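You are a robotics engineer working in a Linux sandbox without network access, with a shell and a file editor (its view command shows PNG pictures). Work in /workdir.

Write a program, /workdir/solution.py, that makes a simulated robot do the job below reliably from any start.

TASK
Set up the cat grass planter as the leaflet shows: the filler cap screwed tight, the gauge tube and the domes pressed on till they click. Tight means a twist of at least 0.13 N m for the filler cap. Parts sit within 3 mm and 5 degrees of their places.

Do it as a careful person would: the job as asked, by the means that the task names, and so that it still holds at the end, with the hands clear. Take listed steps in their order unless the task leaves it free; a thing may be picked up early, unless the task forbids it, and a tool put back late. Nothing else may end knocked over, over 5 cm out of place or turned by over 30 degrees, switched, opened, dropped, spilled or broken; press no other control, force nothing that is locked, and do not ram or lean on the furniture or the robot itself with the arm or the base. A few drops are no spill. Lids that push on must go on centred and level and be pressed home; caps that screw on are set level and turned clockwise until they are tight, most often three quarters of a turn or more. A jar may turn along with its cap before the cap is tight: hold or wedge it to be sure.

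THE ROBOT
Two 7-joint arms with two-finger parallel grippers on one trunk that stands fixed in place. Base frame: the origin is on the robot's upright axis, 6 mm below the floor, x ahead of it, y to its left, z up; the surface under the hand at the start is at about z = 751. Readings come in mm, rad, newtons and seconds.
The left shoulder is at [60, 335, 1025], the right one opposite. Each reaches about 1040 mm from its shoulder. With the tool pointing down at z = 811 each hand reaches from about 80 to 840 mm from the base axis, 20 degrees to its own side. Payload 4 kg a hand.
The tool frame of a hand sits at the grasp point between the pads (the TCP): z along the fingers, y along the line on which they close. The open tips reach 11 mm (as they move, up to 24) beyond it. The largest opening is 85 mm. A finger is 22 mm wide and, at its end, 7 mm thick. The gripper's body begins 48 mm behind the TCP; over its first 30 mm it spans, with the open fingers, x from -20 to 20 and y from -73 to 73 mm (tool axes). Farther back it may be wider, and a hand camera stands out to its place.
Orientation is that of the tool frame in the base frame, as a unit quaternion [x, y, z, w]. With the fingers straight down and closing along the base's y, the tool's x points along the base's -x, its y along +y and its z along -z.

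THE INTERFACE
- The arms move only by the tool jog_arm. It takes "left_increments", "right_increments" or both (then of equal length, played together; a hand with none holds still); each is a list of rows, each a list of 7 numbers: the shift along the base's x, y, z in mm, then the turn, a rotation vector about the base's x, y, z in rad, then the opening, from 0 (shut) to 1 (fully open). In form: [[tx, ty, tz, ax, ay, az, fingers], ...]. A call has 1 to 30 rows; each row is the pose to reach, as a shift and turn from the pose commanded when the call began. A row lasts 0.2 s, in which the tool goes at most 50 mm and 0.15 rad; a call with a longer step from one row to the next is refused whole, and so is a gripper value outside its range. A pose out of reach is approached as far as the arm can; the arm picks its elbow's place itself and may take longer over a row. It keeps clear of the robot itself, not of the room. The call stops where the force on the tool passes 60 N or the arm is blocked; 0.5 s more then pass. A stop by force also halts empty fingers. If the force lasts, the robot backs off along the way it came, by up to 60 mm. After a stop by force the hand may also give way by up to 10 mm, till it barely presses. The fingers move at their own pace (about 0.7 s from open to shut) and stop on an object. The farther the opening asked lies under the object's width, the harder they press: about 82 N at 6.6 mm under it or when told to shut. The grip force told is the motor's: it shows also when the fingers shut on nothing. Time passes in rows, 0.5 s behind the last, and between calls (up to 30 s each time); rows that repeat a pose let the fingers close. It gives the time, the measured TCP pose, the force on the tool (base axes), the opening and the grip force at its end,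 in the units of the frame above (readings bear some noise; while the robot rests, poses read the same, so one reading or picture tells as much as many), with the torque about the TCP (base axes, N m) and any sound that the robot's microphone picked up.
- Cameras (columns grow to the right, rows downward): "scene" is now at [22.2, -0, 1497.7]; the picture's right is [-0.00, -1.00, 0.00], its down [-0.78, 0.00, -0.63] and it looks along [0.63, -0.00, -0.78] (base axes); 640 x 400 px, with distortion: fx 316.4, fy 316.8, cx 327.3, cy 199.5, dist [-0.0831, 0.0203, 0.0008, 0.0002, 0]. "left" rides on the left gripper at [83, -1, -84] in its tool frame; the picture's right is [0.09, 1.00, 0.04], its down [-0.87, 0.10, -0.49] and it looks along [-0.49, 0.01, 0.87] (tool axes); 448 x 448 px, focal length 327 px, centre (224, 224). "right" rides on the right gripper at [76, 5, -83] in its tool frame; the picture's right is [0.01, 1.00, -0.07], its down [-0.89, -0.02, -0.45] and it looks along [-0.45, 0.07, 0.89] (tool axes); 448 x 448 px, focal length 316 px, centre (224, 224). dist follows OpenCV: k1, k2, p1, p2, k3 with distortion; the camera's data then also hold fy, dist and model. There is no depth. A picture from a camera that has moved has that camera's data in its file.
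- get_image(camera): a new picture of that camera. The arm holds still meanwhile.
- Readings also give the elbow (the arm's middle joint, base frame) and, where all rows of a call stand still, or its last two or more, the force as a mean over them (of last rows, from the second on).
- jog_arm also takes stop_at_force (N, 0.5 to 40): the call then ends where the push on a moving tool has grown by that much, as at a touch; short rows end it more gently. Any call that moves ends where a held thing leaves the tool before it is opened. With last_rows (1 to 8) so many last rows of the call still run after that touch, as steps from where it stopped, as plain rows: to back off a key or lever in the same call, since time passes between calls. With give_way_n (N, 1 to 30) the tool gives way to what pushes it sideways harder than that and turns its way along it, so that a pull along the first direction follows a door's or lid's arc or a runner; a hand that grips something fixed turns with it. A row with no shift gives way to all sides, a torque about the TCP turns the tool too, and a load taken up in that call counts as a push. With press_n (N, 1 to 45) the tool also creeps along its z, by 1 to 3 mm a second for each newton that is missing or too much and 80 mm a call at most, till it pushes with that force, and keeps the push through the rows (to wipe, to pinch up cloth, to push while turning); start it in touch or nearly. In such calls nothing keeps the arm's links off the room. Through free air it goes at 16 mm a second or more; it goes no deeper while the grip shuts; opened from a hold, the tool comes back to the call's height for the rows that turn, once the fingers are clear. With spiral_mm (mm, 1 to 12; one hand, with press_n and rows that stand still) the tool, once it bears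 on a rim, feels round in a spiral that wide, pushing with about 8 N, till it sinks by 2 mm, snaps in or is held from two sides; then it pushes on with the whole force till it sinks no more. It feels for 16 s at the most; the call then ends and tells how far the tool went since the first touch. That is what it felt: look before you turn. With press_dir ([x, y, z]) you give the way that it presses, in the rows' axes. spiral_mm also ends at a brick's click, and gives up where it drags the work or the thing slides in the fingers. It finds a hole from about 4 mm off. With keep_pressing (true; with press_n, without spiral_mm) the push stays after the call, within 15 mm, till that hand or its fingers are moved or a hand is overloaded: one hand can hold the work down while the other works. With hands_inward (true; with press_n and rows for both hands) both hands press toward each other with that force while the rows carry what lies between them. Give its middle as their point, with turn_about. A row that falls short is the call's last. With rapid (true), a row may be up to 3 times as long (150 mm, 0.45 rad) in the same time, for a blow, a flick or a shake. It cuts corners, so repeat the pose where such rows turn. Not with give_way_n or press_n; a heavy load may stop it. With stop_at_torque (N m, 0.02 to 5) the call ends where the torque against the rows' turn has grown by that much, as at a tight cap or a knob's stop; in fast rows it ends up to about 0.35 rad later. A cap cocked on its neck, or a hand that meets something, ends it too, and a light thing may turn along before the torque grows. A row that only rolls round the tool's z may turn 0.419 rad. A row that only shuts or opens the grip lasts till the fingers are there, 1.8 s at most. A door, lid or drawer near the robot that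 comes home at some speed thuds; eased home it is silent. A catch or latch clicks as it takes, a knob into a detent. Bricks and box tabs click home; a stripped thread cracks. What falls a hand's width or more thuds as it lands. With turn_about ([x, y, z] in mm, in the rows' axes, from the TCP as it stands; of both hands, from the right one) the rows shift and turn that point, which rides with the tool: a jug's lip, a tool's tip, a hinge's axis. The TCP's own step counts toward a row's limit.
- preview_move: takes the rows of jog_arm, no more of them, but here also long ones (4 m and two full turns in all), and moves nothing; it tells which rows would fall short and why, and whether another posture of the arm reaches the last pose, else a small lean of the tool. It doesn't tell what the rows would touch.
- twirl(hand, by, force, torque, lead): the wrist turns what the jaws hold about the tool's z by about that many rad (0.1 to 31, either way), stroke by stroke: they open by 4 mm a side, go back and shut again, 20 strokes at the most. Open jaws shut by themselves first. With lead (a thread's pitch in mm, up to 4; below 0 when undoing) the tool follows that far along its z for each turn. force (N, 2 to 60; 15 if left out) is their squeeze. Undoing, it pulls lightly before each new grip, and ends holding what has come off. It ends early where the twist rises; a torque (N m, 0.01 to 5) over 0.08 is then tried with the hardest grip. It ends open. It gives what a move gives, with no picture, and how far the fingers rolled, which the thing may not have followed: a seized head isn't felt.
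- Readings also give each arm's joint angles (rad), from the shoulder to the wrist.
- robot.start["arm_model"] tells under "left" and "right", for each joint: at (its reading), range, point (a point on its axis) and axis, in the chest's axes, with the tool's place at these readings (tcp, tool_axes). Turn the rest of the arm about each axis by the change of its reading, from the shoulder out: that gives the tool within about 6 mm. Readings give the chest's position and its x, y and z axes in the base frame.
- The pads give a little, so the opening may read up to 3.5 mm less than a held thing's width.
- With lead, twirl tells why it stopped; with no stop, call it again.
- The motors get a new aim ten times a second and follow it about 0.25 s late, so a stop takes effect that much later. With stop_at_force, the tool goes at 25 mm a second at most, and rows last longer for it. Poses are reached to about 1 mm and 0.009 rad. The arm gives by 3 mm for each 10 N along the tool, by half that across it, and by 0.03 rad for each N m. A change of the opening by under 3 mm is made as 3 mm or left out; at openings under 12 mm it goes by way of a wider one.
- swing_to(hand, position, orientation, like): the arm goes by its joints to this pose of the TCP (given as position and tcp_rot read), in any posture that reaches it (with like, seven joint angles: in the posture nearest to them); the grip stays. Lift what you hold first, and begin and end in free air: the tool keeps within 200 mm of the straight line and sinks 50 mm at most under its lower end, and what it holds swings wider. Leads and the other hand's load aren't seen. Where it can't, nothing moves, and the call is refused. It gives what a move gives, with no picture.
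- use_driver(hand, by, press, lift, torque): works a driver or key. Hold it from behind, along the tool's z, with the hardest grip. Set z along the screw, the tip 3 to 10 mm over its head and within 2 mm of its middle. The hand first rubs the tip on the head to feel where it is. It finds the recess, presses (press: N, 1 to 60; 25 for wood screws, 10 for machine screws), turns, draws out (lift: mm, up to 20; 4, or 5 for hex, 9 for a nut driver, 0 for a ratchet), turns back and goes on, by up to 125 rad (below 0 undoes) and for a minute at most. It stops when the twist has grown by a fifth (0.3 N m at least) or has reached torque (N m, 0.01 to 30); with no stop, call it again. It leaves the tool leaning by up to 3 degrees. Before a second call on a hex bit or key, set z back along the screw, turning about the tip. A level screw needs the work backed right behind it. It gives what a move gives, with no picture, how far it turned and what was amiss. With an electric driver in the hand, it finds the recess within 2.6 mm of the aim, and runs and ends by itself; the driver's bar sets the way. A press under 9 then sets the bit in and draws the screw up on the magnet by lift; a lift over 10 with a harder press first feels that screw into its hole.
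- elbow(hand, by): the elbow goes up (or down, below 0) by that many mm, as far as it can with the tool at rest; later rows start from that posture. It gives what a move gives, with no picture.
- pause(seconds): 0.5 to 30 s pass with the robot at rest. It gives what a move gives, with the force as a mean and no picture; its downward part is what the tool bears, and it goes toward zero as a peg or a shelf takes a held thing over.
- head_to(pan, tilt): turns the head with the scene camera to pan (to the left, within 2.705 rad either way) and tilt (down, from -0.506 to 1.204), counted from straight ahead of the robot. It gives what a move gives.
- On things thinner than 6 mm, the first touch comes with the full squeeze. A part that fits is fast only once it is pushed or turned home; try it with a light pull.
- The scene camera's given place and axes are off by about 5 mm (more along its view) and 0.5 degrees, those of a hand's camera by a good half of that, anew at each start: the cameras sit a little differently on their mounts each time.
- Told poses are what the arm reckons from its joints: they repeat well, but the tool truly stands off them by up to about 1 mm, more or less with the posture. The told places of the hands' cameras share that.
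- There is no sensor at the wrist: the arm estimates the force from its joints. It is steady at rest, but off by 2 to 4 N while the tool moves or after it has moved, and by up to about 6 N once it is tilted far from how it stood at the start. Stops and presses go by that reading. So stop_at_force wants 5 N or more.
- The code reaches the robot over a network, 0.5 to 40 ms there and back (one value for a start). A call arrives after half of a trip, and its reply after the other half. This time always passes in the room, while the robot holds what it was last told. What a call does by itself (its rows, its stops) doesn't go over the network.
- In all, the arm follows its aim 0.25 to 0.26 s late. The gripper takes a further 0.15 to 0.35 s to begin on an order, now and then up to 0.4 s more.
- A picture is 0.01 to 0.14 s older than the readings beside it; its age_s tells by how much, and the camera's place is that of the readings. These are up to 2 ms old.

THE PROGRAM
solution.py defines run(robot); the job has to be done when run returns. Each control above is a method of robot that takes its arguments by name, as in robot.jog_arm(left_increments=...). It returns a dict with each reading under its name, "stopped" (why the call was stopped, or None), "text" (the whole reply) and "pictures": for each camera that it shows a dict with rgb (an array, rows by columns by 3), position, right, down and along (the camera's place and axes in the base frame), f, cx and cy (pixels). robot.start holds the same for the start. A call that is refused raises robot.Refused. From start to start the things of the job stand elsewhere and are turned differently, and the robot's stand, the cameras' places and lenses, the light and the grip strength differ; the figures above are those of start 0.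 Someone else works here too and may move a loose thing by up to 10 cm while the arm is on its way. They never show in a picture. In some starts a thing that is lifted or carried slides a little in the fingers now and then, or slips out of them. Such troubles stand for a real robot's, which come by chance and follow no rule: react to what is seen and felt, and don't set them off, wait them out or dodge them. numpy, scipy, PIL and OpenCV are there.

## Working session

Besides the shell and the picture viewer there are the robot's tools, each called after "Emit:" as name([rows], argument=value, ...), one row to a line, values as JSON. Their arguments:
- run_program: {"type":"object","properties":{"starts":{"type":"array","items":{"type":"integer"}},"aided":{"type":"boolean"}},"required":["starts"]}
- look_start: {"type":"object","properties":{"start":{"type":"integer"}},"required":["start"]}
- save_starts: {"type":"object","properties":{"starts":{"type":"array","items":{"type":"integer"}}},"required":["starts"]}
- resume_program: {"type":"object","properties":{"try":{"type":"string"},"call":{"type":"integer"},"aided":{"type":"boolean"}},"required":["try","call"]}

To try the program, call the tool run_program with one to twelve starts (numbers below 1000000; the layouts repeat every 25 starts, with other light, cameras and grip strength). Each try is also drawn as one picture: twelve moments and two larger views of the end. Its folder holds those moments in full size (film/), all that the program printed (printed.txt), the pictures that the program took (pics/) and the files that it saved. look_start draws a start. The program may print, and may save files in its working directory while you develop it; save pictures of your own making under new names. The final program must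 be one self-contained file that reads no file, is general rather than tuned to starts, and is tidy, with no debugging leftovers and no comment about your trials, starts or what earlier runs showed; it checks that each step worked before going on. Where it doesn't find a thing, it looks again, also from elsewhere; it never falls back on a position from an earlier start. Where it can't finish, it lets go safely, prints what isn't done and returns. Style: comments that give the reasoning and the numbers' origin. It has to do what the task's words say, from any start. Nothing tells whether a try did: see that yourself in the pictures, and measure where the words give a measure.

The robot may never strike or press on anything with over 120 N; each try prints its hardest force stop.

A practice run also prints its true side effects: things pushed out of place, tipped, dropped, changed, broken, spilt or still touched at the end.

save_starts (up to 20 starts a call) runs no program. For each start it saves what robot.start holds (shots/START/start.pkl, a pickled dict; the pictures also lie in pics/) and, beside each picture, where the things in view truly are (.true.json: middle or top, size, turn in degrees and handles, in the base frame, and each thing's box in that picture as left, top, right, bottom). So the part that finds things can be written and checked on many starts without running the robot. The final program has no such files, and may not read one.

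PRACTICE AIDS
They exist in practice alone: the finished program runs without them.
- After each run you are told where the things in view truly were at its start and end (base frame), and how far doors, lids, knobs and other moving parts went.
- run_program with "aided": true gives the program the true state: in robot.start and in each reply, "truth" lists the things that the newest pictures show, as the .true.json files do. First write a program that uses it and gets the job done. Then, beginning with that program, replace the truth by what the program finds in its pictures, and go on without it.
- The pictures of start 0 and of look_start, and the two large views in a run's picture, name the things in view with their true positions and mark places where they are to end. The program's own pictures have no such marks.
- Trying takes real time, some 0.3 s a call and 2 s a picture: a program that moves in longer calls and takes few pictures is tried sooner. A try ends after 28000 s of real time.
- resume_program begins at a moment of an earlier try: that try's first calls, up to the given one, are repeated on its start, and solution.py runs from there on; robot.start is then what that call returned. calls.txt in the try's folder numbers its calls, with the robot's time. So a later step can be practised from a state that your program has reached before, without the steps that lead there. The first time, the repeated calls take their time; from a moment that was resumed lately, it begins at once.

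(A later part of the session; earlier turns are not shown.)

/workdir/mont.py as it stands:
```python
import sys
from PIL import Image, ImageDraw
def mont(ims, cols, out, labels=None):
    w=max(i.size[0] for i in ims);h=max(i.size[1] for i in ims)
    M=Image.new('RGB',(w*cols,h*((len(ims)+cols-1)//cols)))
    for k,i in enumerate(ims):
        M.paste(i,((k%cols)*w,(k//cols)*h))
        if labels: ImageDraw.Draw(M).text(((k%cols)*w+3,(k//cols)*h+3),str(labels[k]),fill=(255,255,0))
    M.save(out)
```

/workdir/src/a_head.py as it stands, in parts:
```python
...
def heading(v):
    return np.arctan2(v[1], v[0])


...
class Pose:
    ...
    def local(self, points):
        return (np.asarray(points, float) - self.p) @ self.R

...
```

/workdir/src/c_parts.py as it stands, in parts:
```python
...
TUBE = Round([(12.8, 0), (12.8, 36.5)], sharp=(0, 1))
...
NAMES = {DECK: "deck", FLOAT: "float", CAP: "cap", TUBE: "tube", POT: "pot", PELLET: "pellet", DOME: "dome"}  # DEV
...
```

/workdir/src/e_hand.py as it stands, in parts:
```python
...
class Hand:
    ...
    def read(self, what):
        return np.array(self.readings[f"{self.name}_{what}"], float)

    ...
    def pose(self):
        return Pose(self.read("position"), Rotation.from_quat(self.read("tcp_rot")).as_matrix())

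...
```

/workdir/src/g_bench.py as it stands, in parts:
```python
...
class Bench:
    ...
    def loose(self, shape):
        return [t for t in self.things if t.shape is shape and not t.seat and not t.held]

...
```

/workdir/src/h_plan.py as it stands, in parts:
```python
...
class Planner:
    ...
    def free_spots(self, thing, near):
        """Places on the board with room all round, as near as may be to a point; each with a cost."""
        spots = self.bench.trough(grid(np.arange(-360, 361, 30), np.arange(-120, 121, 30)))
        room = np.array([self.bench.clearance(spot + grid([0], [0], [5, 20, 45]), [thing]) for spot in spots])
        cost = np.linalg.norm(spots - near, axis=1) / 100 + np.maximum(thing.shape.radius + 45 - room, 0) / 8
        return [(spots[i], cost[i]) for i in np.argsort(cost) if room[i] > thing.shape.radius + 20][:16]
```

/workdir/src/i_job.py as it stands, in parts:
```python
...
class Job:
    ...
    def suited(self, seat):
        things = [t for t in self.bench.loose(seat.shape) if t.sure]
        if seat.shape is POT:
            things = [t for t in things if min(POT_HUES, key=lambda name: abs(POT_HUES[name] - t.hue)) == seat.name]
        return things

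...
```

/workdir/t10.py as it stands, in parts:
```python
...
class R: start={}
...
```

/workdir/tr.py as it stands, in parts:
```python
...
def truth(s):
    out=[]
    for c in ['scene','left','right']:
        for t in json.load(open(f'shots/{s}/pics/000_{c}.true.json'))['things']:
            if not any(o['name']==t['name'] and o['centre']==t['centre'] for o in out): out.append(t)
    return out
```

```bash
cd /workdir && cat src/h_plan.py t10.py dev.py tr.py
```

```text
# ---------------------------------------------------------------- choosing a hand and a grasp

# height: where the pads bear on the part. lowest: how far down on it their corners may come and still
# clear its seat. width: what the gap reads on it. squeeze: how much less is asked, at about 13 N
# for each mm after the first; least for the peat, which is soft.
Grip = namedtuple("Grip", "height lowest width squeeze")
GRIPS = {FLOAT: Grip(70, 60, 12.0, 3.2), DECK: Grip(14, 7.5, 54.0, 5.5), CAP: Grip(11, 3, 31.5, 3.8),
         TUBE: Grip(25, 12, 25.7, 3.2), POT: Grip(49, 42, 43.7, 3.2), PELLET: Grip(61, 55.5, 27.0, 2.7),
         DOME: Grip(20, 8, 43.8, 3.2)}
PAD_DEPTH = 6.0             # from the finger tips to the point that bears on the part
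YAWS = rad(np.arange(-180, 180, 15))

Plan = namedtuple("Plan", "cost hand pick opening target place")


@lru_cache(maxsize=None)
def hand_skin(gap):
    """Points all over the fingers, the gripper's body, its plug and its camera, in the tool frame."""
    points = [grid((-20, 0, 20), np.linspace(-60, 60, 9), (-50, -78)),
              grid((-57, -45, -33), (-20, 0, 20), (-90, -110, -130)),
              grid(np.linspace(40, 100, 6), (-14, 0, 14), (-87, -106, -125))]
    points += [circle(45, z)[::8, :3] for z in (-85, -115, -150, -190)]
    for corners, step in zip(finger_blocks(gap), (4, 9, 12, 12) * 2):
        outline = corners[::2]
        rim = np.vstack([outline] + [line(a, b, step)[:, :3] for a, b in zip(outline, np.roll(outline, 1, 0))])
        points += [rim * (across, 1, 1) for across in np.linspace(-1, 1, 5 if step < 5 else 3)]
    return np.vstack(points)


def corner_drop(tilt):
    """How far a tilted finger's lowest corner is below the point that bears."""
    return PAD_DEPTH * np.cos(tilt) + 10 * abs(np.sin(tilt))


def tool_at(point, yaw, tilt, gap):
    """The tool's pose when its pads bear at the point."""
    R = tool_axes(yaw, tilt)
    return Pose(point - (tip_reach(gap) - PAD_DEPTH) * R[:, 2], R)


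def tool_for(hold, target, yaw):
    """The tool's pose, with this yaw, that brings a part to the target; hold is the part's pose in the tool."""
    tilt = wrap(np.arctan2(hold.axis[0], -hold.axis[2]) - np.arctan2(target.axis @ level(yaw), target.axis[2]))
    R = tool_axes(yaw, tilt)
    return Pose(target.p - R @ hold.p, R)


def yaws_for(shape, hold, target):
    """The yaws with which a part can be put there: any at all for a round one that is to stand."""
    if shape is DECK:
        return [heading(target.R[:, 0]) - heading(tool_for(hold, target, 0).R @ hold.R[:, 0])]
    return YAWS if target.lean < 0.1 else heading(target.axis) + np.array([0, np.pi])


class Planner:
    """Weighs the ways to take a part and to put it somewhere by the room that they leave."""

    def __init__(self, bench):
        self.bench = bench
        self.failed = []        # hands and poses at which a move came to grief

    def above(self, tool, thing=None, hold=None):
        """The tool's pose raised so that the hand and its load pass 20 mm over everything."""
        points = hand_skin(30.0) if thing is None else np.vstack([hand_skin(30.0), hold(thing.shape.edges[:, :3]), hold.p])
        return tool.moved(UP * max(self.bench.top() + 20 - tool(points)[:, 2].min(), 15))

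    def strain(self, hand, *tools):
        """A cost that grows as the arm nears its limits or twists its wrist."""
        ease = min(hand.ease(tool) for tool in tools)
        if ease < 0:
            return np.inf
        again = sum(hand is h and np.linalg.norm((t.p - tools[0].p)[:2]) < 30 and np.abs(t.R - tools[0].R).max() < 0.3
                    for h, t in self.failed)
        twist = abs(wrap(tool_angles(tools[0].R)[0] - heading(tools[0].p - hand.shoulder)))
        return 8 * max(0.35 - ease, 0) + 0.3 * twist + 4 * again

    def crowding(self, tool, gap, ignore, fixtures=True):
        """A cost that grows as the hand, coming straight down to the pose, nears other things."""
        skin = tool(hand_skin(round(gap)))
        clearance = self.bench.clearance(np.vstack([skin + UP * rise for rise in (0, 10, 25, 50)]), ignore, fixtures)
        # The fingers may come close to the board, but not the body or the camera.
        body = skin[hand_skin(round(gap))[:, 2] < -45]
        if clearance < 0.5 or body[:, 2].min() < self.bench.trough.p[2] + 8:
            return np.inf
        # What stands beside and behind the board hasn't been looked at, so the hand keeps away from there.
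        x, y, z = self.bench.trough.local(body).T
        outside = max(np.abs(x[z < 170]).max(initial=0) - BOARD_HALF[0] - 70, 3 * (y.max() - BOARD_HALF[1]), 0)
        return max(10 - clearance, 0) ** 2 / 15 + outside / 20

    def grasps(self, thing, lean):
        """Lists of poses in which to take the thing; within a list it sits alike in the hand.
        lean is how it is to lean when it is put down."""
        shape, pose, grip = thing.shape, thing.pose, GRIPS[thing.shape]

        def grasp(yaw, tilt, along=0.0, final_tilt=None):
            height = max(grip.height, grip.lowest + corner_drop(tilt if final_tilt is None else final_tilt))
            if pose.lean > rad(50):
                height = shape.height * (0.65 if pose.lean < rad(130) else 0.35) if shape is not POT else 47
            point = pose([along, 0, height])
            point[2] = max(point[2], floor_at(self.bench.trough, point + 14 * unit(self.bench.trough.p - point)) + 1.5 + corner_drop(tilt))
            return tool_at(point, yaw, tilt, grip.width)

        if shape is DECK:
            return [[grasp(heading(pose.R[:, 0]) + side, tilt, along)] for side in (0, np.pi)
                    for tilt in rad([0, 15, 30, 45]) for along in (0, -31, 31)]
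        if np.sin(pose.lean) < 0.07:
            tilts = [0, 10, 20, 30, 40] if pose.lean < 1 else [-45, -30, 30, 45, 55]
            return [[grasp(yaw, tilt) for yaw in YAWS] for tilt in rad(tilts)]
        # The fingers close across a leaning or lying part, so that a swing of the wrist rights it.
        return [[grasp(heading(pose.axis) + side, tilt)] for side in (0, np.pi) for tilt in rad(np.arange(-45, 61, 7.5))]

    def best(self, hands, thing, targets, seat=None):
        """The cheapest way to bring the thing to one of the targets, each a pose and a cost; or None."""
        plans, width = [], GRIPS[thing.shape].width
        for hand in hands:
            for family in self.grasps(thing, targets[0][0].lean):
                picks = []
                for tool in family:
                    strain = self.strain(hand, tool, self.above(tool, thing, tool.inverse() * thing.pose))
                    if strain < np.inf:
                        picks.append((strain, tool))
                cost, pick, opening = np.inf, None, None
                for strain, tool in sorted(picks, key=lambda p: p[0]):
                    for spare, extra in (16, 0), (10, 1), (6, 3):
                        if strain + extra < cost:
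                            total = strain + extra + self.crowding(tool, width + spare, [thing])
                            if total < cost:
                                cost, pick, opening = total, tool, width + spare
                if pick:
                    hold = pick.inverse() * thing.pose
                    more, target, place = self.placing(hand, thing, hold, pick, targets, seat)
                    off_middle = np.linalg.norm(thing.pose.local(pick(UP * 15))[:2]) / 30
                    plans.append(Plan(cost + more + off_middle, hand, pick, opening, target, place))
        return min((plan for plan in plans if plan.cost < np.inf), key=lambda plan: plan.cost, default=None)

    def placing(self, hand, thing, hold, start, targets, seat):
        """The cost, target and tool pose of the best way to put down a thing that is held."""
        options = []
        for target, extra in targets:
            for yaw in yaws_for(thing.shape, hold, target):
                tool = tool_for(hold, target, yaw)
                tilt = tool_angles(tool.R)[1]
                if rad(-48) < tilt < rad(62):
                    strain = self.strain(hand, tool, self.above(tool, thing, hold))
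                    options.append((strain + extra + 1.5 * abs(tilt - rad(15)), target, tool))
        best = (np.inf, None, None)
        ignore = [thing] + [t for t in self.bench.things if seat and t.seat and (t.shape is DECK or t.seat.x == seat.x)]
        for cost, target, tool in sorted(options, key=lambda option: option[0]):
            if cost < best[0]:
                cost += self.crowding(tool, GRIPS[thing.shape].width + 9, ignore, fixtures=not seat)
            if cost < best[0]:
                way = hand.path(self.above(start, thing, hold), self.above(tool, thing, hold))
                if min(hand.ease(pose) for pose in way) > -0.03:
                    best = (cost, target, tool)
        return best

    def free_spots(self, thing, near):
        """Places on the board with room all round, as near as may be to a point; each with a cost."""
        spots = self.bench.trough(grid(np.arange(-360, 361, 30), np.arange(-120, 121, 30)))
        room = np.array([self.bench.clearance(spot + grid([0], [0], [5, 20, 45]), [thing]) for spot in spots])
        cost = np.linalg.norm(spots - near, axis=1) / 100 + np.maximum(thing.shape.radius + 45 - room, 0) / 8
        return [(spots[i], cost[i]) for i in np.argsort(cost) if room[i] > thing.shape.radius + 20][:16]
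# plan all 25 layouts offline from truth
from dev import *
import dev,time
from tr import truth
SH=dict(float=FLOAT,cap=CAP,tube=TUBE,pot=POT,pellet=PELLET,dome=DOME,deck=DECK)
class R: start={}
import sys
for s in map(int,sys.argv[1:]):
    TT=truth(s)+(truth(s+25) if s<15 else []); TR=[]
    for t in TT:
        if t['name'] in KN and not any(np.linalg.norm(np.subtract(o['centre'],t['centre'])[:2])<15 for o in TR): TR.append(dict(t,kind=KN[t['name']]))
    tt=[t for t in TR if t['kind']=='trough']
    T=Pose([*tt[0]['centre'][:2],tt[0]['foot_top_z'][0]],turn(UP*rad(tt[0]['yaw']))) if tt else Pose([706,-114,748],turn(UP*rad(-97)))
    J=Job(R); J.bench=B=Bench(T); J.planner=Planner(B); J.troughs={h:T for h in J.hands}; hues=[52,120,27]
    for t in TR:
        if t['kind']=='trough': continue
        sh=SH[t['kind']]; c=np.array(t['centre'])
        p=Pose([*c[:2],T.p[2]],turn(UP*rad(t['yaw']))) if t['tilt']<50 else sh.lying(np.random.rand()*7).moved([*c[:2],floor_at(T,c)])
        B.things.append(Thing(sh,p,hues.pop(0) if sh is POT else 0))
    o=[]; t0=time.time()
    for seat in STEPS:
        for k in range(5):
            if not J.suited(seat): o.append('?'); break
            plan,th,direct=J.choose(seat,J.suited(seat),J.hands)
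            if not plan: o.append(NAMES[seat.shape]+':NONE'); break
            o.append(f"{NAMES[seat.shape][:3]}{'' if direct else '*'}:{plan.hand.name[0]}{np.degrees(tool_angles(plan.pick.R)[1]):.0f}/{plan.cost:.1f}")
            th.pose=plan.target
            if direct: th.seat=seat; break
    print(s,*o,round(time.time()-t0),flush=True)
import glob,pickle
exec(''.join(open(f).read() for f in sorted(glob.glob('/workdir/src/*.py'))))
from mont import *
np.set_printoptions(suppress=True,precision=2,linewidth=200)
def mkview(d,mount=None):
    h=d['cam']
    if h=='scene': return View(d)
    return View(d,mount,Pose(d[h+'_p'],Rotation.from_quat(d[h+'_q']).as_matrix()),d[h+'_gap'])
def draw(v,items,s=2,half=None,out=None,mask=False):
    im=cv2.resize(v.raw.clip(0,255).astype(np.uint8),None,fx=s,fy=s,interpolation=cv2.INTER_CUBIC)
    if mask:
        cs,_=cv2.findContours(cv2.resize(v.covered,None,fx=s,fy=s),cv2.RETR_LIST,cv2.CHAIN_APPROX_NONE); cv2.drawContours(im,cs,-1,(255,0,255),1)
    c=None
    for sh,po in items:
        _,uv,_=v.outline(sh,po)
        for u in uv: cv2.circle(im,tuple(np.round(((u+.5)*s-.5)*16).astype(int)),12,(0,255,255),-1,cv2.LINE_AA,4)
        if c is None and len(uv): c=(uv.min(0)+uv.max(0))/2*s
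    im=Image.fromarray(im)
    if half and c is not None: im=im.crop((int(c[0]-half*s),int(c[1]-half*s),int(c[0]+half*s),int(c[1]+half*s)))
    if out: im=im.resize((out,out),Image.LANCZOS)
    return im
def load(n,s='*'):
    f=open(glob.glob(f'/workdir/runs/{int(n):03d}_start{s}/rec.pkl')[0],'rb'); out=[]
    try:
        while 1: out.append(pickle.load(f))
    except (EOFError,pickle.UnpicklingError): return out
def views(C):
    R={};out=[]
    for i,(n,k,r) in enumerate(C):
        if isinstance(r,str): continue
        if n!='get_image': R.update(r); continue
        h=k['camera']; d=r['pictures'][h]
        v=View(d) if h=='scene' else View(d,None,Pose(R[h+'_position'],Rotation.from_quat(R[h+'_tcp_rot']).as_matrix()),R[h+'_finger_gap'])
        v.cam,v.truth,v.call,v.orig=h,r.get('truth'),i,d['rgb']; out.append(v)
    return out

SURV=[(13,20)]+[(14,s) for s in (100,103,106,109,112,114,117,123)]
KN={'level float':'float','bamboo deck':'deck','seed pot':'pot','seeded peat pellet':'pellet','filler cap':'cap','gauge tube':'tube','sprouting dome':'dome','grass trough':'trough'}
def alltruth(V):
    out=[]
    for v in V:
        for t in v.truth or []:
            if t['name'] in KN and not any(o['name']==t['name'] and np.linalg.norm(np.subtract(o['centre'],t['centre']))<10 for o in out): out.append(dict(t,kind=KN[t['name']]))
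    return out
def survey_views(n,s):
    CAL=pickle.load(open('/workdir/cal.pkl','rb')); V=views(load(n,s))[1:]
    for v in V:
        p,R,mp,mR=CAL[s,v.cam]; T=Pose(p,R); v.camera=v.told*Pose(mp,mR)
        P=T(np.stack([*np.meshgrid(np.arange(-390,391,20.),np.arange(-150,151,20.),[0])],-1).reshape(-1,3)); P=P[v.shows(P)]
        c=v.sample(v.raw,v.project(P)[None])[0]
        g=np.median(c,0); g=np.median(c[np.abs(c/g-1).max(1)<.25],0); v.balance(g); v.grey=g
    return V,T
M0={'left':Pose([-0.84,-0.88,2.71],turn(rad([-0.29,0.4,-0.1]))),'right':Pose([-1.89,2.38,4.83],turn(rad([-0.16,0.1,0.07])))}
T0=Pose([659.7,31.9,759],turn(UP*rad(-92.1)))
def oldviews(n):
    V=[]
    for d in pickle.load(open(f'/workdir/runs/{n:03d}_start0/log.pkl','rb')):
        v=mkview(d,M0.get(d['cam'])); v.tag,v.cam,v.truth=d['tag'],d['cam'],d['truth']
        P=T0(grid(np.arange(-390,391,10.),np.arange(-150,151,10.))); P=P[v.shows(P)]
        if len(P)>20:
            c=v.sample(v.raw,v.project(P)[None])[0]; c=c[np.ptp(c,axis=1)<.25*c.max(1)]
            if len(c): v.balance(np.median(c,0))
        V.append(v)
    return V
def vivid(v,k=2.5):
    import copy; w=copy.copy(v); g=v.rgb.mean(-1,keepdims=True); w.raw=(g+(v.rgb-g)*k)*1.2; return w
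import json,glob,numpy as np
def truth(s):
    out=[]
    for c in ['scene','left','right']:
        for t in json.load(open(f'shots/{s}/pics/000_{c}.true.json'))['things']:
            if not any(o['name']==t['name'] and o['centre']==t['centre'] for o in out): out.append(t)
    return out
```

```bash
cd /workdir && cat src/i_job.py
```

```text
# ---------------------------------------------------------------- the job

# x is the place along the trough, z the height of the part's underside over the board once it is
# set in, and entry how much higher it may first meet something on its way down.
Seat = namedtuple("Seat", "name shape x z entry")
POT_HUES = {"yellow pot": 52, "green pot": 120, "orange pot": 27}       # from the filler to the gauge
STEPS = ([Seat("float", FLOAT, GAUGE, 8.0, 22), Seat("deck", DECK, 0.0, 55.6, 27),
          Seat("filler cap", CAP, FILLER, 80.0, 6), Seat("gauge tube", TUBE, GAUGE, 75.0, 14)] +
         [Seat(name, POT, x, 34.3, 40) for name, x in zip(POT_HUES, HOLES)] +
         [Seat(f"pellet in the {name}", PELLET, x, 38.3, 55) for name, x in zip(POT_HUES, HOLES)] +
         [Seat(f"dome on the {name}", DOME, x, 88.3, 17) for name, x in zip(POT_HUES, HOLES)])
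BOARD_Z = 755.0             # a first guess only: the table is at about 751, give or take 10


class Job:
    def __init__(self, robot):
        self.robot = robot
        readings = dict(robot.start)
        self.hands = [Hand(robot, name, readings) for name in ("left", "right")]
        self.troughs = {}       # where each hand's camera finds the trough
        self.bench = self.planner = None

    # ---- looking

    def look(self, hand):
        view = hand.picture()
        balance_on_board(view, self.bench.trough)
        return view

    def view_of(self, hand, point, distance, swing=0.0):
        """Goes to look at a point in the trough's frame; None if the hand can't."""
        for share in 1.0, 0.6, 0.0:
            tool = hand.viewpoint(self.bench.trough(point), distance, swing * share)
            if tool:
                self.travel(hand, tool, opening=85.0)
                return self.look(hand)
        return None

    def find_trough(self):
        view = View(self.robot.get_image(camera="scene")["pictures"]["scene"])
        centre = np.array([680, 0, BOARD_Z])
        shifts = grid(np.arange(-300, 301, 8), np.arange(-520, 521, 8))
        white = view.sample(cv2.blur(view.rgb.min(-1), (15, 15)), view.project(centre + shifts + UP * 40)[None])[0]
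        guesses = sweep(view, [TROUGH, BOARD], centre, shifts[white > np.median(white)], 6)
        pose, quality = max((fit_level([view], [TROUGH, BOARD], guess, [10, 10, 6, rad(3)], (4, 3, 2)) for guess in guesses),
                            key=lambda f: f[1])
        log("trough", pose.p, quality)
        return pose

    def calibrate(self, hand, views):
        """Finds how the camera truly sits, from the pads and from the trough seen from several sides."""
        shifts = grid(*[np.arange(-7, 7.1, 0.7)] * 2, np.arange(-13.5, 14, 1.5))
        mount = Pose(shifts[sum(view.score(PADS, view.tool, -shifts @ view.told.R.T) for view in views).argmax()])
        for view in views:
            view.camera = view.told * mount
        shifts, trough = grid(*[np.arange(-26, 27, 2)] * 2, (-8, 0, 8)), self.bench.trough
        turns = [trough.moved(0, UP * yaw) for yaw in rad([-2, -1, 0, 1, 2])]
        score = np.array([sum(view.score(TROUGH, pose, shifts, 1.5) for view in views[-3:]) for pose in turns])
        a, i = np.unravel_index(score.argmax(), score.shape)
        trough = turns[a].moved(shifts[i])

        def model(x):
            sits, pose = mount.moved(x[:3], x[3:6]), trough.moved(x[6:9], UP * x[9])
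            return [(view, view.told * sits, *seen) for view in views for seen in ((PADS, view.tool), (TROUGH, pose))]
        x, found = fit(model, [2, 2, 2] + [rad(0.35)] * 3 + [4, 4, 6, rad(1)], (7, 5, 4, 2.5, 2))
        hand.mount, self.troughs[hand] = mount.moved(x[:3], x[3:6]), trough.moved(x[6:9], UP * x[9])
        for view in views:
            view.camera = view.told * hand.mount
        log("calibrated", hand.name, hand.mount.p, np.degrees(x[3:6]), self.troughs[hand].p, np.round(found, 2))

    def set_up(self):
        for hand in self.hands:
            hand.park()
        self.bench = Bench(self.find_trough())
        self.planner = Planner(self.bench)
        wide = []
        for hand in self.hands:
            s = -hand.side
            views = [self.view_of(hand, *spot) for spot in (
                ((s * 380, -60, 20), 380), ((s * 230, -60, 20), 380), ((s * 40, -55, 30), 380),
                ((s * 100, 0, 50), 240, rad(60)), ((s * 100, 0, 50), 240, rad(-60)))]
            self.calibrate(hand, [view for view in views if view])
            self.bench.trough = self.troughs[hand]
            wide += [view for view in views[2::-1] if view]
        self.bench.update(wide)

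    def search(self, seat):
        """Looks all over the board and round it, first where the part was last, until it shows."""
        last = [self.bench.trough.local(t.middle) * (1, 1, 0) for t in self.bench.loose(seat.shape) if not t.sure]
        spots = [(spot, 300, 0) for spot in last] + [(spot, 340, rad(70)) for spot in last]
        rest = grid((-480, -300, -100, 100, 300, 480), (-80, 130))
        spots += [(spot, 380, 0) for spot in sorted(rest, key=lambda s: np.linalg.norm(s - last[0]) if last else s[1])]
        for spot in spots:
            hands = sorted(self.hands, key=lambda hand: np.linalg.norm(self.bench.trough(spot[0]) - hand.shoulder))
            view = self.view_of(hands[0], *spot)
            if view:
                self.bench.update([view])
            if self.suited(seat):
                return
        raise Trouble("it is nowhere to be seen")

    def suited(self, seat):
        things = [t for t in self.bench.loose(seat.shape) if t.sure]
        if seat.shape is POT:
            things = [t for t in things if min(POT_HUES, key=lambda name: abs(POT_HUES[name] - t.hue)) == seat.name]
        return things

    def seat_pose(self, hand, seat, view=None):
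        """Where a part belongs. With a picture, what bears the part is measured afresh, so that
        the arm's own small error in this posture drops out."""
        deck = next((t for t in self.bench.things if t.shape is DECK and t.seat), None)
        shape, base = (DECK, deck.pose) if deck else (TROUGH, self.troughs[hand])
        if view:
            for thing in self.bench.things:
                if thing is not deck and (thing.seat or thing.held):
                    view.cover(thing.pose(thing.shape.edges[:, :3]))
            pose, found = fit_level([view], [shape], base, [1.5, 1.5, 0.4, rad(0.3)], (5, 3, 2))
            log("base", pose.p - base.p, f"{np.degrees(wrap(heading(pose.R[:, 0]) - heading(base.R[:, 0]))):.2f} q {found:.2f}")
            base = pose if found > 0.4 else base
        return Pose([*base([seat.x, 0, 0])[:2], self.troughs[hand].p[2] + seat.z], base.R)

    def measure_hold(self, view, thing, hold):
        """How the part sits in the fingers now. It can only shift and turn in the plane of the pads."""
        pads = UP * (tip_reach(GRIPS[thing.shape].width) - PAD_DEPTH)
        fits = []
        for spread, reaches in ([1.2, 0.6, rad(0.5)], (6, 4, 2.5)), ([5, 5, rad(8)], (14, 9, 6, 4, 2.5)):
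            def model(x):
                return [(view, view.camera, thing.shape, view.tool * hold.moved([x[0], 0, x[1]], [0, x[2], 0], pads))]
            x, (found,) = fit(model, spread, reaches)
            fits.append((hold.moved([x[0], 0, x[1]], [0, x[2], 0], pads), found))
            log("hold", x[:2], f"{np.degrees(x[2]):.1f} q {found:.2f}")
        return fits[1][0] if fits[1][1] > fits[0][1] + 0.15 else fits[0][0]

    # ---- handling

    def travel(self, hand, goal, thing=None, hold=None, opening=None):
        """Goes up clear of everything and across to the goal, which is itself clear."""
        for other in self.hands:
            if other is not hand:
                self.retire(other)
        self.rise(hand, thing, hold)
        hand.opening = hand.opening if opening is None else opening
        try:
            hand.move(goal, pace=30 if thing else 45)
        except Trouble:
            self.planner.failed.append((hand, goal))
            raise

    def rise(self, hand, thing=None, hold=None):
        clear = self.planner.above(hand.pose.moved(-UP * 500), thing, hold)
        if hand.pose.p[2] < clear.p[2] - 5:
            hand.move(Pose(clear.p, tool_axes(*tool_angles(clear.R))), pace=20)

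    def retire(self, hand):
        self.rise(hand)
        hand.park()

    def choose(self, seat, things, hands):
        """The thing to take and the plan for it, and whether that leads straight to the seat.
        If not, it leads to a free spot, where the thing then stands, or lies more handily."""
        direct = [(self.planner.best(hands, t, [(self.seat_pose(hands[0], seat), 0)], seat), t) for t in things if t.pose.lean < 0.07]
        direct = [(plan, t) for plan, t in direct if plan]
        if direct:
            return *min(direct, key=lambda d: d[0].cost), True
        for thing in sorted(things, key=lambda t: t.pose.lean):
            spots = self.planner.free_spots(thing, self.bench.trough([seat.x, -105, 0]))
            plan = self.planner.best(hands, thing, [(Pose(spot), cost) for spot, cost in spots])
            if not plan and thing.pose.lean > 1:
                # A part is easiest to stand up when its top points toward the robot.
                plan = self.planner.best(hands, thing, [(thing.shape.lying(np.pi + off).moved(spot), cost + 2 * abs(off))
                                                        for spot, cost in spots[:6] for off in YAWS[::2]])
            if plan:
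                return plan, thing, False
        return None, None, False

    def fetch(self, seat):
        """Takes a part for the seat, upright, after whatever turning over it needs."""
        for _ in range(10):
            if not self.suited(seat):
                self.search(seat)
            plan, thing, _ = self.choose(seat, self.suited(seat), self.hands)
            if not plan:
                raise Trouble("no hand can get at it")
            hand, was = plan.hand, thing.pose
            self.travel(hand, self.planner.above(plan.pick), opening=min(plan.opening + 20, 85))
            self.bench.update([self.look(hand)])
            log("looked", thing.sure, thing.pose.p - was.p)
            if not thing.sure or np.linalg.norm(thing.pose.p - was.p) > 6:
                continue
            plan, _, direct = self.choose(seat, [thing], [hand])
            if not plan:
                continue
            log("plan", hand.name, f"{plan.cost:.1f}", direct, np.degrees(tool_angles(plan.pick.R)), plan.opening, np.degrees(tool_angles(plan.place.R)), "at", thing.middle, f"lean {np.degrees(thing.pose.lean):.0f}")
            hold = self.take(plan, thing)
            if direct:
                return plan, thing, hold
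            self.set_down(plan, thing, hold)
        raise Trouble("it doesn't come to stand where a hand can take it")

    def take(self, plan, thing):
        hand, grip = plan.hand, GRIPS[thing.shape]
        hand.opening = plan.opening
        hand.move(self.planner.above(plan.pick), within=0.6)
        if abs(hand.gap - plan.opening) > 2:
            hand.grip(plan.opening)
        if hand.lower(hand.pose.p[2] - plan.pick.p[2]) and hand.pose.p[2] > plan.pick.p[2] + 2.5:
            self.planner.failed.append((hand, plan.pick))
            raise Trouble("the fingers met something on their way down")
        log("down", hand.pose.p - plan.pick.p)
        hand.grip(grip.width - grip.squeeze)
        log("grip", hand.gap, hand.read("gripper_force"))
        if hand.read("gripper_force") < 4:
            raise Trouble("the fingers closed on nothing")
        # The pads centre the part between them and square it up.
        hold = hand.pose.inverse() * thing.pose
        hold = hold.moved(0, np.cross(hold.axis, unit(hold.axis * (1, 0, 1))), UP * 15)
        if thing.shape is DECK:
            hold = hold.moved(0, np.cross(hold.R[:, 0], unit(hold.R[:, 0] * (1, 0, 1))), UP * 15)
        thing.held = True
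        return hold.moved(-hold.p * (0, 1, 0))

    def carry(self, plan, thing, hold):
        """Brings the part over its target and sees how it sits in the fingers."""
        self.travel(plan.hand, self.planner.above(plan.place, thing, hold), thing, hold)
        view = self.look(plan.hand)
        hold = self.measure_hold(view, thing, hold)
        thing.pose = view.tool * hold
        return view, hold

    def let_go(self, hand, thing, pose):
        hand.grip(hand.gap + 9)
        thing.held, thing.pose = False, pose
        self.rise(hand)

    def set_down(self, plan, thing, hold):
        _, hold = self.carry(plan, thing, hold)
        tool = tool_for(hold, plan.target, tool_angles(plan.place.R)[0])
        plan.hand.move(tool.moved(UP * 25), pace=15)
        plan.hand.lower(25 + 12, force=6)
        log("set down", plan.hand.pose.p - tool.p)
        self.let_go(plan.hand, thing, plan.target)

    def insert(self, plan, thing, hold, seat):
        hand = plan.hand
        view, hold = self.carry(plan, thing, hold)
        target = self.seat_pose(hand, seat, view)
        yaw = tool_angles(plan.place.R)[0]
        tool = tool_for(hold, target, min(yaws_for(thing.shape, hold, target), key=lambda y: abs(wrap(y - yaw))))
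        hand.heard = ""
        hand.move(tool.moved(UP * (seat.entry + 8)), pace=15, within=0.35)
        hand.lower(seat.entry + 8 + 14)
        log("inserted", hand.pose.p - tool.p, hand.read("contact_force"))
        if hand.pose.p[2] - tool.p[2] > 2.7:
            hand.jog([hand.pose] * 3, press_n=12, press_dir=[0, 0, -1], spiral_mm=4)
            log("spiral", hand.pose.p - tool.p)
        thing.seat = seat
        self.let_go(hand, thing, target)
        view = self.look(hand)
        if thing.shape is DECK:
            pose, quality = fit_level([view], [DECK], target, [2, 2, 0.5, rad(0.5)])
        else:
            pose, quality = fit_round([view], thing.shape, target)
        log("checked", pose.p - target.p, f"q {quality:.2f}")
        thing.pose = pose

    # ---- fastening

    def screw(self, thing):
        grip = GRIPS[CAP]

        def tool(yaw, tilt, turned):
            sunk = min(3 * turned / (2 * np.pi), 6)
            return tool_at(thing.pose(UP * (max(grip.height, grip.lowest + corner_drop(tilt)) - sunk)), yaw, tilt, grip.width)
        options = []
        for hand in self.hands:
            for tilt in rad([0, 10, 20, 30, 40]):
                for half in rad([75, 60, 45, 30]):
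                    yaws = heading(thing.pose.p - hand.shoulder) + np.linspace(half, -half, 5)
                    cost = self.planner.strain(hand, *[pose for yaw in yaws for pose in (tool(yaw, tilt, 0), self.planner.above(tool(yaw, tilt, 0)))])
                    options.append((cost + 2 * tilt - 1.5 * half, hand, tilt, yaws[0], 2 * half))
        _, hand, tilt, first, stroke = min(options, key=lambda option: option[0])
        log("screw", hand.name, np.degrees([tilt, first, stroke]))
        self.travel(hand, self.planner.above(tool(first, tilt, 0)), opening=grip.width + 12)
        turned = 0.0
        for _ in range(int(8 * np.pi / stroke)):
            hand.move(tool(first, tilt, turned), pace=10, within=0.6)
            hand.grip(grip.width - grip.squeeze)
            before = hand.read("torque")[2]
            stopped = hand.jog([tool(first - a, tilt, turned + a) for a in np.linspace(0, stroke, int(stroke / 0.1) + 2)[1:]], stop_at_torque=0.3)
            turned += wrap(first - tool_angles(hand.pose.R)[0])
            log("stroke", f"{np.degrees(turned):.0f}", before, hand.read("torque"), hand.read("contact_force"), hand.gap, hand.read("gripper_force"))
            hand.grip(grip.width + 12)
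            if stopped and turned > 11:
                break
        thing.pose = thing.pose.moved(-UP * 6)
        self.rise(hand)

    def press(self, thing):
        top = thing.pose(UP * thing.shape.height)
        options = []
        for hand in self.hands:
            for tilt in rad([0, 10, 20, 30, 40]):
                R = tool_axes(heading(top - hand.shoulder), tilt)
                tool = Pose(top - R @ [-7.5 * (tilt > 0), 0, tip_reach(0)], R)
                parked = np.linalg.norm(hand.pose.p - top) > 200
                options.append((self.planner.strain(hand, tool, self.planner.above(tool)) + 3 * tilt + parked, hand, tool))
        _, hand, tool = min(options, key=lambda option: option[0])
        self.travel(hand, self.planner.above(tool), opening=0.0)
        hand.move(tool.moved(UP * 8), pace=10, within=0.6)
        hand.lower(8 + 14)
        touch = hand.pose.p
        way = unit(-UP - 0.13 * level(heading(top - hand.shoulder)))
        hand.jog([hand.pose] * 15, press_n=43, press_dir=way.tolist())
        log("pressed", hand.name, f"{np.degrees(tool_angles(tool.R)[1]):.0f}", touch - tool.p, hand.pose.p - tool.p, hand.read("contact_force"), hand.heard)
        hand.jog([hand.pose.moved(-way * d) for d in np.linspace(8, 48, 6)])
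        self.rise(hand)

    def recover(self):
        for hand in self.hands:
            hand.grip(min(hand.gap + 9, 85))
            self.rise(hand)
        for thing in self.bench.things:
            if thing.held:
                thing.held = thing.sure = False

    def install(self, seat):
        for _ in range(4):
            try:
                plan, thing, hold = self.fetch(seat)
                self.insert(plan, thing, hold, seat)
                if seat.shape is CAP:
                    self.screw(thing)
                elif seat.shape in (TUBE, DOME):
                    self.press(thing)
                return True
            except Trouble as trouble:
                print(f"{seat.name}: {trouble}")
                self.recover()
        return False


def run(robot):
    job = Job(robot)
    job.set_up()
    for seat in STEPS:
        log("==", seat.name, getattr(robot, "n", 0))
        if not job.install(seat):
            print("not done:", seat.name)
    for hand in job.hands:
        job.retire(hand)
```

```bash
cd /workdir && cat > t11.py <<'E'
import sys
src=open('t10.py').read().split("    o=[]; t0")[0]
exec(src+'''
    print(T.p, np.degrees(heading(T.R[:,0])))
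    for t in B.things: print(NAMES[t.shape], T.local(t.middle), np.degrees(t.pose.lean).round())
    th=B.loose(TUBE)[0]
    print(J.planner.free_spots(th,T([114,-105,0])))
''')
E
python3 t11.py 4 11
```

```text
[700. 144. 763.] -92.0
float [140.06 -85.16  40.  ] 0.0
deck [  19.4  -154.42   15.  ] 0.0
pot [-323.44  -50.32   29.5 ] 0.0
pellet [250.66  42.77  32.75] 0.0
pot [-329.68   42.52   29.5 ] 0.0
pellet [316.    34.05  32.75] 0.0
pot [-395.11   -3.79   29.5 ] 0.0
pellet [402.37 -60.99  32.75] 0.0
cap [-224.81 -123.92    9.  ] 0.0
tube [317.36 -61.96  12.8 ] 90.0
dome [-276.71 -127.73   17.5 ] 0.0
dome [-382.47 -136.43   17.5 ] 0.0
dome [ 374.7 -128.    17.5] 0.0
[(array([ 569.6 , -151.63,  763.  ]), np.float64(2.240901223209428)), (array([815.74,  19.89, 763.  ]), np.float64(2.250799857828323)), (array([816.79,  49.87, 763.  ]), np.float64(2.262763796775969)), (array([814.69, -10.1 , 763.  ]), np.float64(2.278618002210989)), (array([817.83,  79.85, 763.  ]), np.float64(2.31389282379284)), (array([813.64, -40.08, 763.  ]), np.float64(2.344802763560296)), (array([818.88, 109.83, 763.  ]), np.float64(2.4016869071550526)), (array([812.6 , -70.06, 763.  ]), np.float64(2.446242015827543)), (array([819.93, 139.81, 763.  ]), np.float64(2.522320360303187)), (array([ 811.55, -100.04,  763.  ]), np.float64(2.5787787807409934)), (array([820.97, 169.79, 763.  ]), np.float64(2.6713479743380493)), (array([ 810.5 , -130.02,  763.  ]), np.float64(2.7379006556118872)), (array([822.02, 199.78, 763.  ]), np.float64(2.844310109675103)), (array([ 809.46, -160.01,  763.  ]), np.float64(2.919263605774579)), (array([823.07, 229.76, 763.  ]), np.float64(3.03712034664417)), (array([ 808.41, -189.99,  763.  ]), np.float64(3.118990221209422))]
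[744.  11. 756.] -97.0
float [187.12 -22.36  40.  ] 0.0
deck [ -18.01 -124.12   15.  ] 0.0
pot [-220.94  -71.46   29.5 ] 0.0
pellet [198.74  14.33  32.75] 0.0
pot [-246.11   43.33   29.5 ] 0.0
pellet [309.69 -11.34  32.75] 0.0
pot [-300.36  -89.27   29.5 ] 0.0
pellet [399.   -65.86  32.75] 0.0
cap [-370.22  -45.46    9.  ] 0.0
tube [ 405.89 -146.63   12.8 ] 90.0
dome [-267.5  -151.73   17.5 ] 0.0
dome [-390.84 -115.49   17.5 ] 0.0
dome [ 251.88 -131.28   17.5 ] 0.0
[(array([ 807.74, -208.4 ,  756.  ]), np.float64(2.1734994824015947)), (array([ 848.48, -122.73,  756.  ]), np.float64(2.2507998578283237)), (array([852.14, -92.95, 756.  ]), np.float64(2.2627637967759693)), (array([ 770.65, -264.3 ,  756.  ]), np.float64(2.270704736419951)), (array([ 844.83, -152.51,  756.  ]), np.float64(2.278618002210989)), (array([855.79, -63.18, 756.  ]), np.float64(2.3138928237928393)), (array([ 804.08, -238.18,  756.  ]), np.float64(2.321658889673502)), (array([ 841.17, -182.28,  756.  ]), np.float64(2.3448027635602964)), (array([859.45, -33.4 , 756.  ]), np.float64(2.4016869071550526)), (array([ 837.51, -212.06,  756.  ]), np.float64(2.446242015827543)), (array([ 766.99, -294.08,  756.  ]), np.float64(2.486382914999216)), (array([ 800.42, -267.96,  756.  ]), np.float64(2.497218452598811)), (array([863.11,  -3.62, 756.  ]), np.float64(2.522320360303187)), (array([ 584.68, -301.92,  756.  ]), np.float64(2.5400647074912888)), (array([ 833.86, -241.84,  756.  ]), np.float64(2.578778780740992)), (array([866.76,  26.15, 756.  ]), np.float64(2.6713479743380497))]
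```

```bash
cd /workdir && python3 t10.py 11 2>&1 | tail -20; python3 t10.py 4 13 15 17 19 21 23 2>&1 | tail
```

```text
Traceback (most recent call last):
  File "/workdir/t10.py", line 24, in <module>
    plan,th,direct=J.choose(seat,J.suited(seat),J.hands)
                   ~~~~~~~~^^^^^^^^^^^^^^^^^^^^^^^^^^^^^
  File "<string>", line 1128, in choose
  File "<string>", line 913, in best
IndexError: list index out of range
4 flo:l10/0.3 dec:l15/1.0 cap:l10/0.6 tube:NONE pot:l10/0.4 pot:l20/0.5 pot:l10/0.4 pel:l30/0.8 pel:r30/0.8 pel:r20/0.7 dom:l20/0.3 dom:l10/0.6 dom:l10/0.7 2
13 flo:l20/0.3 dec:l15/0.9 cap:l10/0.2 tub*:r-45/4.7 tub:l20/0.4 pot:l10/0.7 pot:l10/0.5 pot:l20/0.5 pel:r30/0.7 pel:r30/0.8 pel:l30/0.8 dom:l0/0.6 dom:l10/0.7 dom:r20/0.7 2
15 flo:l10/0.2 dec:l15/1.0 cap:l10/0.8 tub*:r-45/2.6 tub:l10/0.2 pot:l10/0.3 pot:l10/0.6 pot:l10/0.5 pel:l30/0.9 pel:r30/0.8 pel:r30/0.9 dom:l0/0.5 dom:l20/0.7 dom:l30/0.8 2
17 flo:l20/0.4 dec:l15/3.1 cap:l10/0.3 tub*:r15/3.8 tub*:r-30/2.4 tub:l20/0.4 pot:l20/0.6 pot:l20/0.6 pot:l20/0.5 pel:l20/0.4 pel:r30/0.7 pel:r30/0.9 dom:l10/0.6 dom:l20/0.8 dom:r30/0.9 3
19 flo:l20/0.2 dec:l15/1.3 cap:l10/0.2 tub*:r-30/6.3 tub:r10/0.4 pot:l10/0.4 pot:l10/0.4 pot:l20/0.7 pel:r30/0.8 pel:r30/0.8 pel:r20/0.4 dom:l20/0.3 dom:l10/0.7 dom:l20/0.8 2
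21 flo:l10/0.3 dec:l15/1.0 cap:l10/0.3 tub*:r15/2.8 tub*:l-45/2.6 tub:r20/0.4 pot:l10/0.5 pot:l0/0.6 pot:l10/0.8 pel:l10/0.3 pel:l20/0.4 pel:l20/0.4 dom:l10/0.3 dom:l0/0.6 dom:l0/0.6 3
23 flo:l10/0.2 dec:l15/1.0 cap:l10/0.6 tub*:r-15/3.9 tub*:r-45/2.0 tub:l10/0.3 pot:l0/0.5 pot:l10/0.4 pot:l10/0.3 pel:l20/0.4 pel:r20/0.4 pel:r10/0.3 dom:l10/0.7 dom:r20/0.7 dom:l20/0.8 3
```

```bash
cd /workdir && cat src/*.py | sed -n '913p;1128p'; cat > t11.py <<'E'
import sys
src=open('t10.py').read().replace("            plan,th,direct","""            if seat.shape is TUBE: th=J.suited(seat)[0]; print(th.pose.p,th.pose.axis,len(J.planner.free_spots(th,T([114,-105,0]))))
            plan,th,direct""")
exec(src)
E
python3 t11.py 11 11 11 4 4 4 2>&1 | tail -30
```

```text
            for family in self.grasps(thing, targets[0][0].lean):
            plan = self.planner.best(hands, thing, [(Pose(spot), cost) for spot, cost in spots])
Traceback (most recent call last):
  File "/workdir/t11.py", line 4, in <module>
    exec(src)
    ~~~~^^^^^
  File "<string>", line 25, in <module>
  File "<string>", line 1128, in choose
  File "<string>", line 913, in best
IndexError: list index out of range
```

```bash
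cd /workdir && cat mont.py vu.py; python3 - <<'E'
from tr import truth
for s in range(25):
    for t in truth(s)+(truth(s+25) if s<15 else []):
        if t['name']=='gauge tube':
            print(s,{k:v for k,v in t.items() if k not in('name','box')}); break
E
```

```text
import sys
from PIL import Image, ImageDraw
def mont(ims, cols, out, labels=None):
    w=max(i.size[0] for i in ims);h=max(i.size[1] for i in ims)
    M=Image.new('RGB',(w*cols,h*((len(ims)+cols-1)//cols)))
    for k,i in enumerate(ims):
        M.paste(i,((k%cols)*w,(k//cols)*h))
        if labels: ImageDraw.Draw(M).text(((k%cols)*w+3,(k//cols)*h+3),str(labels[k]),fill=(255,255,0))
    M.save(out)
import pickle,numpy as np,cv2
from mont import *
def proj(d,X):
    v=np.asarray(X,float)-d['position']; z=v@d['along']
    return np.stack([d['cx']+d['f']*(v@d['right'])/z,d['cy']+d['f']*(v@d['down'])/z],-1)
def crop(d,X,half,out=360):
    u,v=proj(d,X); r=half*d['f']/((np.asarray(X)-d['position'])@d['along'])
    return Image.fromarray(d['rgb']).crop((int(u-r),int(v-r),int(u+r),int(v+r))).resize((out,out),Image.BICUBIC)
def rect(d,O,ex,ey,xr,yr,s=6,grid=10):
    xs=np.arange(xr[0],xr[1],1/s); ys=np.arange(yr[1],yr[0],-1/s)
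    X=np.asarray(O)+xs[None,:,None]*np.asarray(ex)+ys[:,None,None]*np.asarray(ey)
    uv=proj(d,X).astype(np.float32)
    im=cv2.remap(d['rgb'],uv[...,0]-.5,uv[...,1]-.5,cv2.INTER_CUBIC); ov=im.copy()
    for x in range(int(np.ceil(xr[0]/grid))*grid,xr[1],grid):
        u=int((x-xr[0])*s); cv2.line(ov,(u,0),(u,len(ys)),(0,255,255),1); cv2.putText(im,str(x),(u+1,10),0,.35,(255,255,255),1)
    for y in range(int(np.ceil(yr[0]/grid))*grid,yr[1],grid):
        v=int((yr[1]-y)*s); cv2.line(ov,(0,v),(len(xs),v),(0,255,255),1); cv2.putText(im,str(y),(0,v-1),0,.35,(255,255,255),1)
    return Image.fromarray(cv2.addWeighted(im,.75,ov,.25,0))
0 {'centre': [665.0, -227.0, 772.0], 'size': [26.0, 26.0, 37.0], 'yaw': 173.0, 'tilt': 90, 'foot_top_z': [755.0, 790.0]}
1 {'centre': [554.0, -366.0, 773.0], 'size': [26.0, 26.0, 37.0], 'yaw': 72.0, 'tilt': 90, 'foot_top_z': [760.0, 786.0]}
2 {'centre': [608.0, -364.0, 762.0], 'size': [26.0, 26.0, 37.0], 'yaw': -171.0, 'tilt': 90, 'foot_top_z': [749.0, 775.0]}
3 {'centre': [654.0, -204.0, 773.0], 'size': [26.0, 26.0, 37.0], 'yaw': 21.0, 'tilt': 90, 'foot_top_z': [760.0, 786.0]}
4 {'centre': [627.0, -171.0, 776.0], 'size': [26.0, 26.0, 37.0], 'yaw': -159.0, 'tilt': 90, 'foot_top_z': [763.0, 789.0]}
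5 {'centre': [572.0, -228.0, 769.0], 'size': [26.0, 26.0, 37.0], 'yaw': 102.0, 'tilt': 90, 'foot_top_z': [756.0, 782.0]}
6 {'centre': [465.0, -610.0, 766.0], 'size': [26.0, 26.0, 37.0], 'yaw': -126.0, 'tilt': 90, 'foot_top_z': [747.0, 784.0]}
7 {'centre': [600.0, -230.0, 758.0], 'size': [26.0, 26.0, 37.0], 'yaw': 77.0, 'tilt': 90, 'foot_top_z': [745.0, 771.0]}
8 {'centre': [732.0, -70.0, 758.0], 'size': [26.0, 26.0, 37.0], 'yaw': -113.0, 'tilt': 90, 'foot_top_z': [745.0, 771.0]}
9 {'centre': [574.0, -185.0, 764.0], 'size': [26.0, 26.0, 37.0], 'yaw': -78.0, 'tilt': 90, 'foot_top_z': [751.0, 777.0]}
10 {'centre': [657.0, -303.0, 757.0], 'size': [26.0, 26.0, 37.0], 'yaw': 61.0, 'tilt': 90, 'foot_top_z': [744.0, 770.0]}
11 {'centre': [549.0, -374.0, 769.0], 'size': [26.0, 26.0, 37.0], 'yaw': 152.0, 'tilt': 90, 'foot_top_z': [756.0, 782.0]}
12 {'centre': [618.0, -31.0, 769.0], 'size': [26.0, 26.0, 37.0], 'yaw': -42.0, 'tilt': 0, 'foot_top_z': [751.0, 788.0]}
13 {'centre': [600.0, -297.0, 771.0], 'size': [26.0, 26.0, 37.0], 'yaw': -27.0, 'tilt': 90, 'foot_top_z': [758.0, 784.0]}
14 {'centre': [574.0, -152.0, 759.0], 'size': [26.0, 26.0, 37.0], 'yaw': -71.0, 'tilt': 90, 'foot_top_z': [746.0, 772.0]}
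15 {'centre': [629.0, -155.0, 771.0], 'size': [26.0, 26.0, 37.0], 'yaw': -43.0, 'tilt': 90, 'foot_top_z': [758.0, 784.0]}
16 {'centre': [588.0, -164.0, 776.0], 'size': [26.0, 26.0, 37.0], 'yaw': -102.0, 'tilt': 0, 'foot_top_z': [757.0, 794.0]}
17 {'centre': [768.0, -221.0, 763.0], 'size': [26.0, 26.0, 37.0], 'yaw': -54.0, 'tilt': 90, 'foot_top_z': [750.0, 776.0]}
18 {'centre': [666.0, -434.0, 774.0], 'size': [26.0, 26.0, 37.0], 'yaw': 16.0, 'tilt': 90, 'foot_top_z': [761.0, 787.0]}
19 {'centre': [590.0, -299.0, 773.0], 'size': [26.0, 26.0, 37.0], 'yaw': 146.0, 'tilt': 90, 'foot_top_z': [760.0, 786.0]}
20 {'centre': [680.0, -509.0, 761.0], 'size': [26.0, 26.0, 37.0], 'yaw': 72.0, 'tilt': 90, 'foot_top_z': [748.0, 774.0]}
21 {'centre': [694.0, -106.0, 775.0], 'size': [26.0, 26.0, 37.0], 'yaw': 164.0, 'tilt': 90, 'foot_top_z': [760.0, 790.0]}
22 {'centre': [646.0, -230.0, 759.0], 'size': [26.0, 26.0, 37.0], 'yaw': 47.0, 'tilt': 90, 'foot_top_z': [746.0, 772.0]}
23 {'centre': [660.0, -304.0, 763.0], 'size': [26.0, 26.0, 37.0], 'yaw': -52.0, 'tilt': 90, 'foot_top_z': [750.0, 776.0]}
24 {'centre': [669.0, -3.0, 763.0], 'size': [26.0, 26.0, 37.0], 'yaw': -92.0, 'tilt': 90, 'foot_top_z': [750.0, 776.0]}
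```

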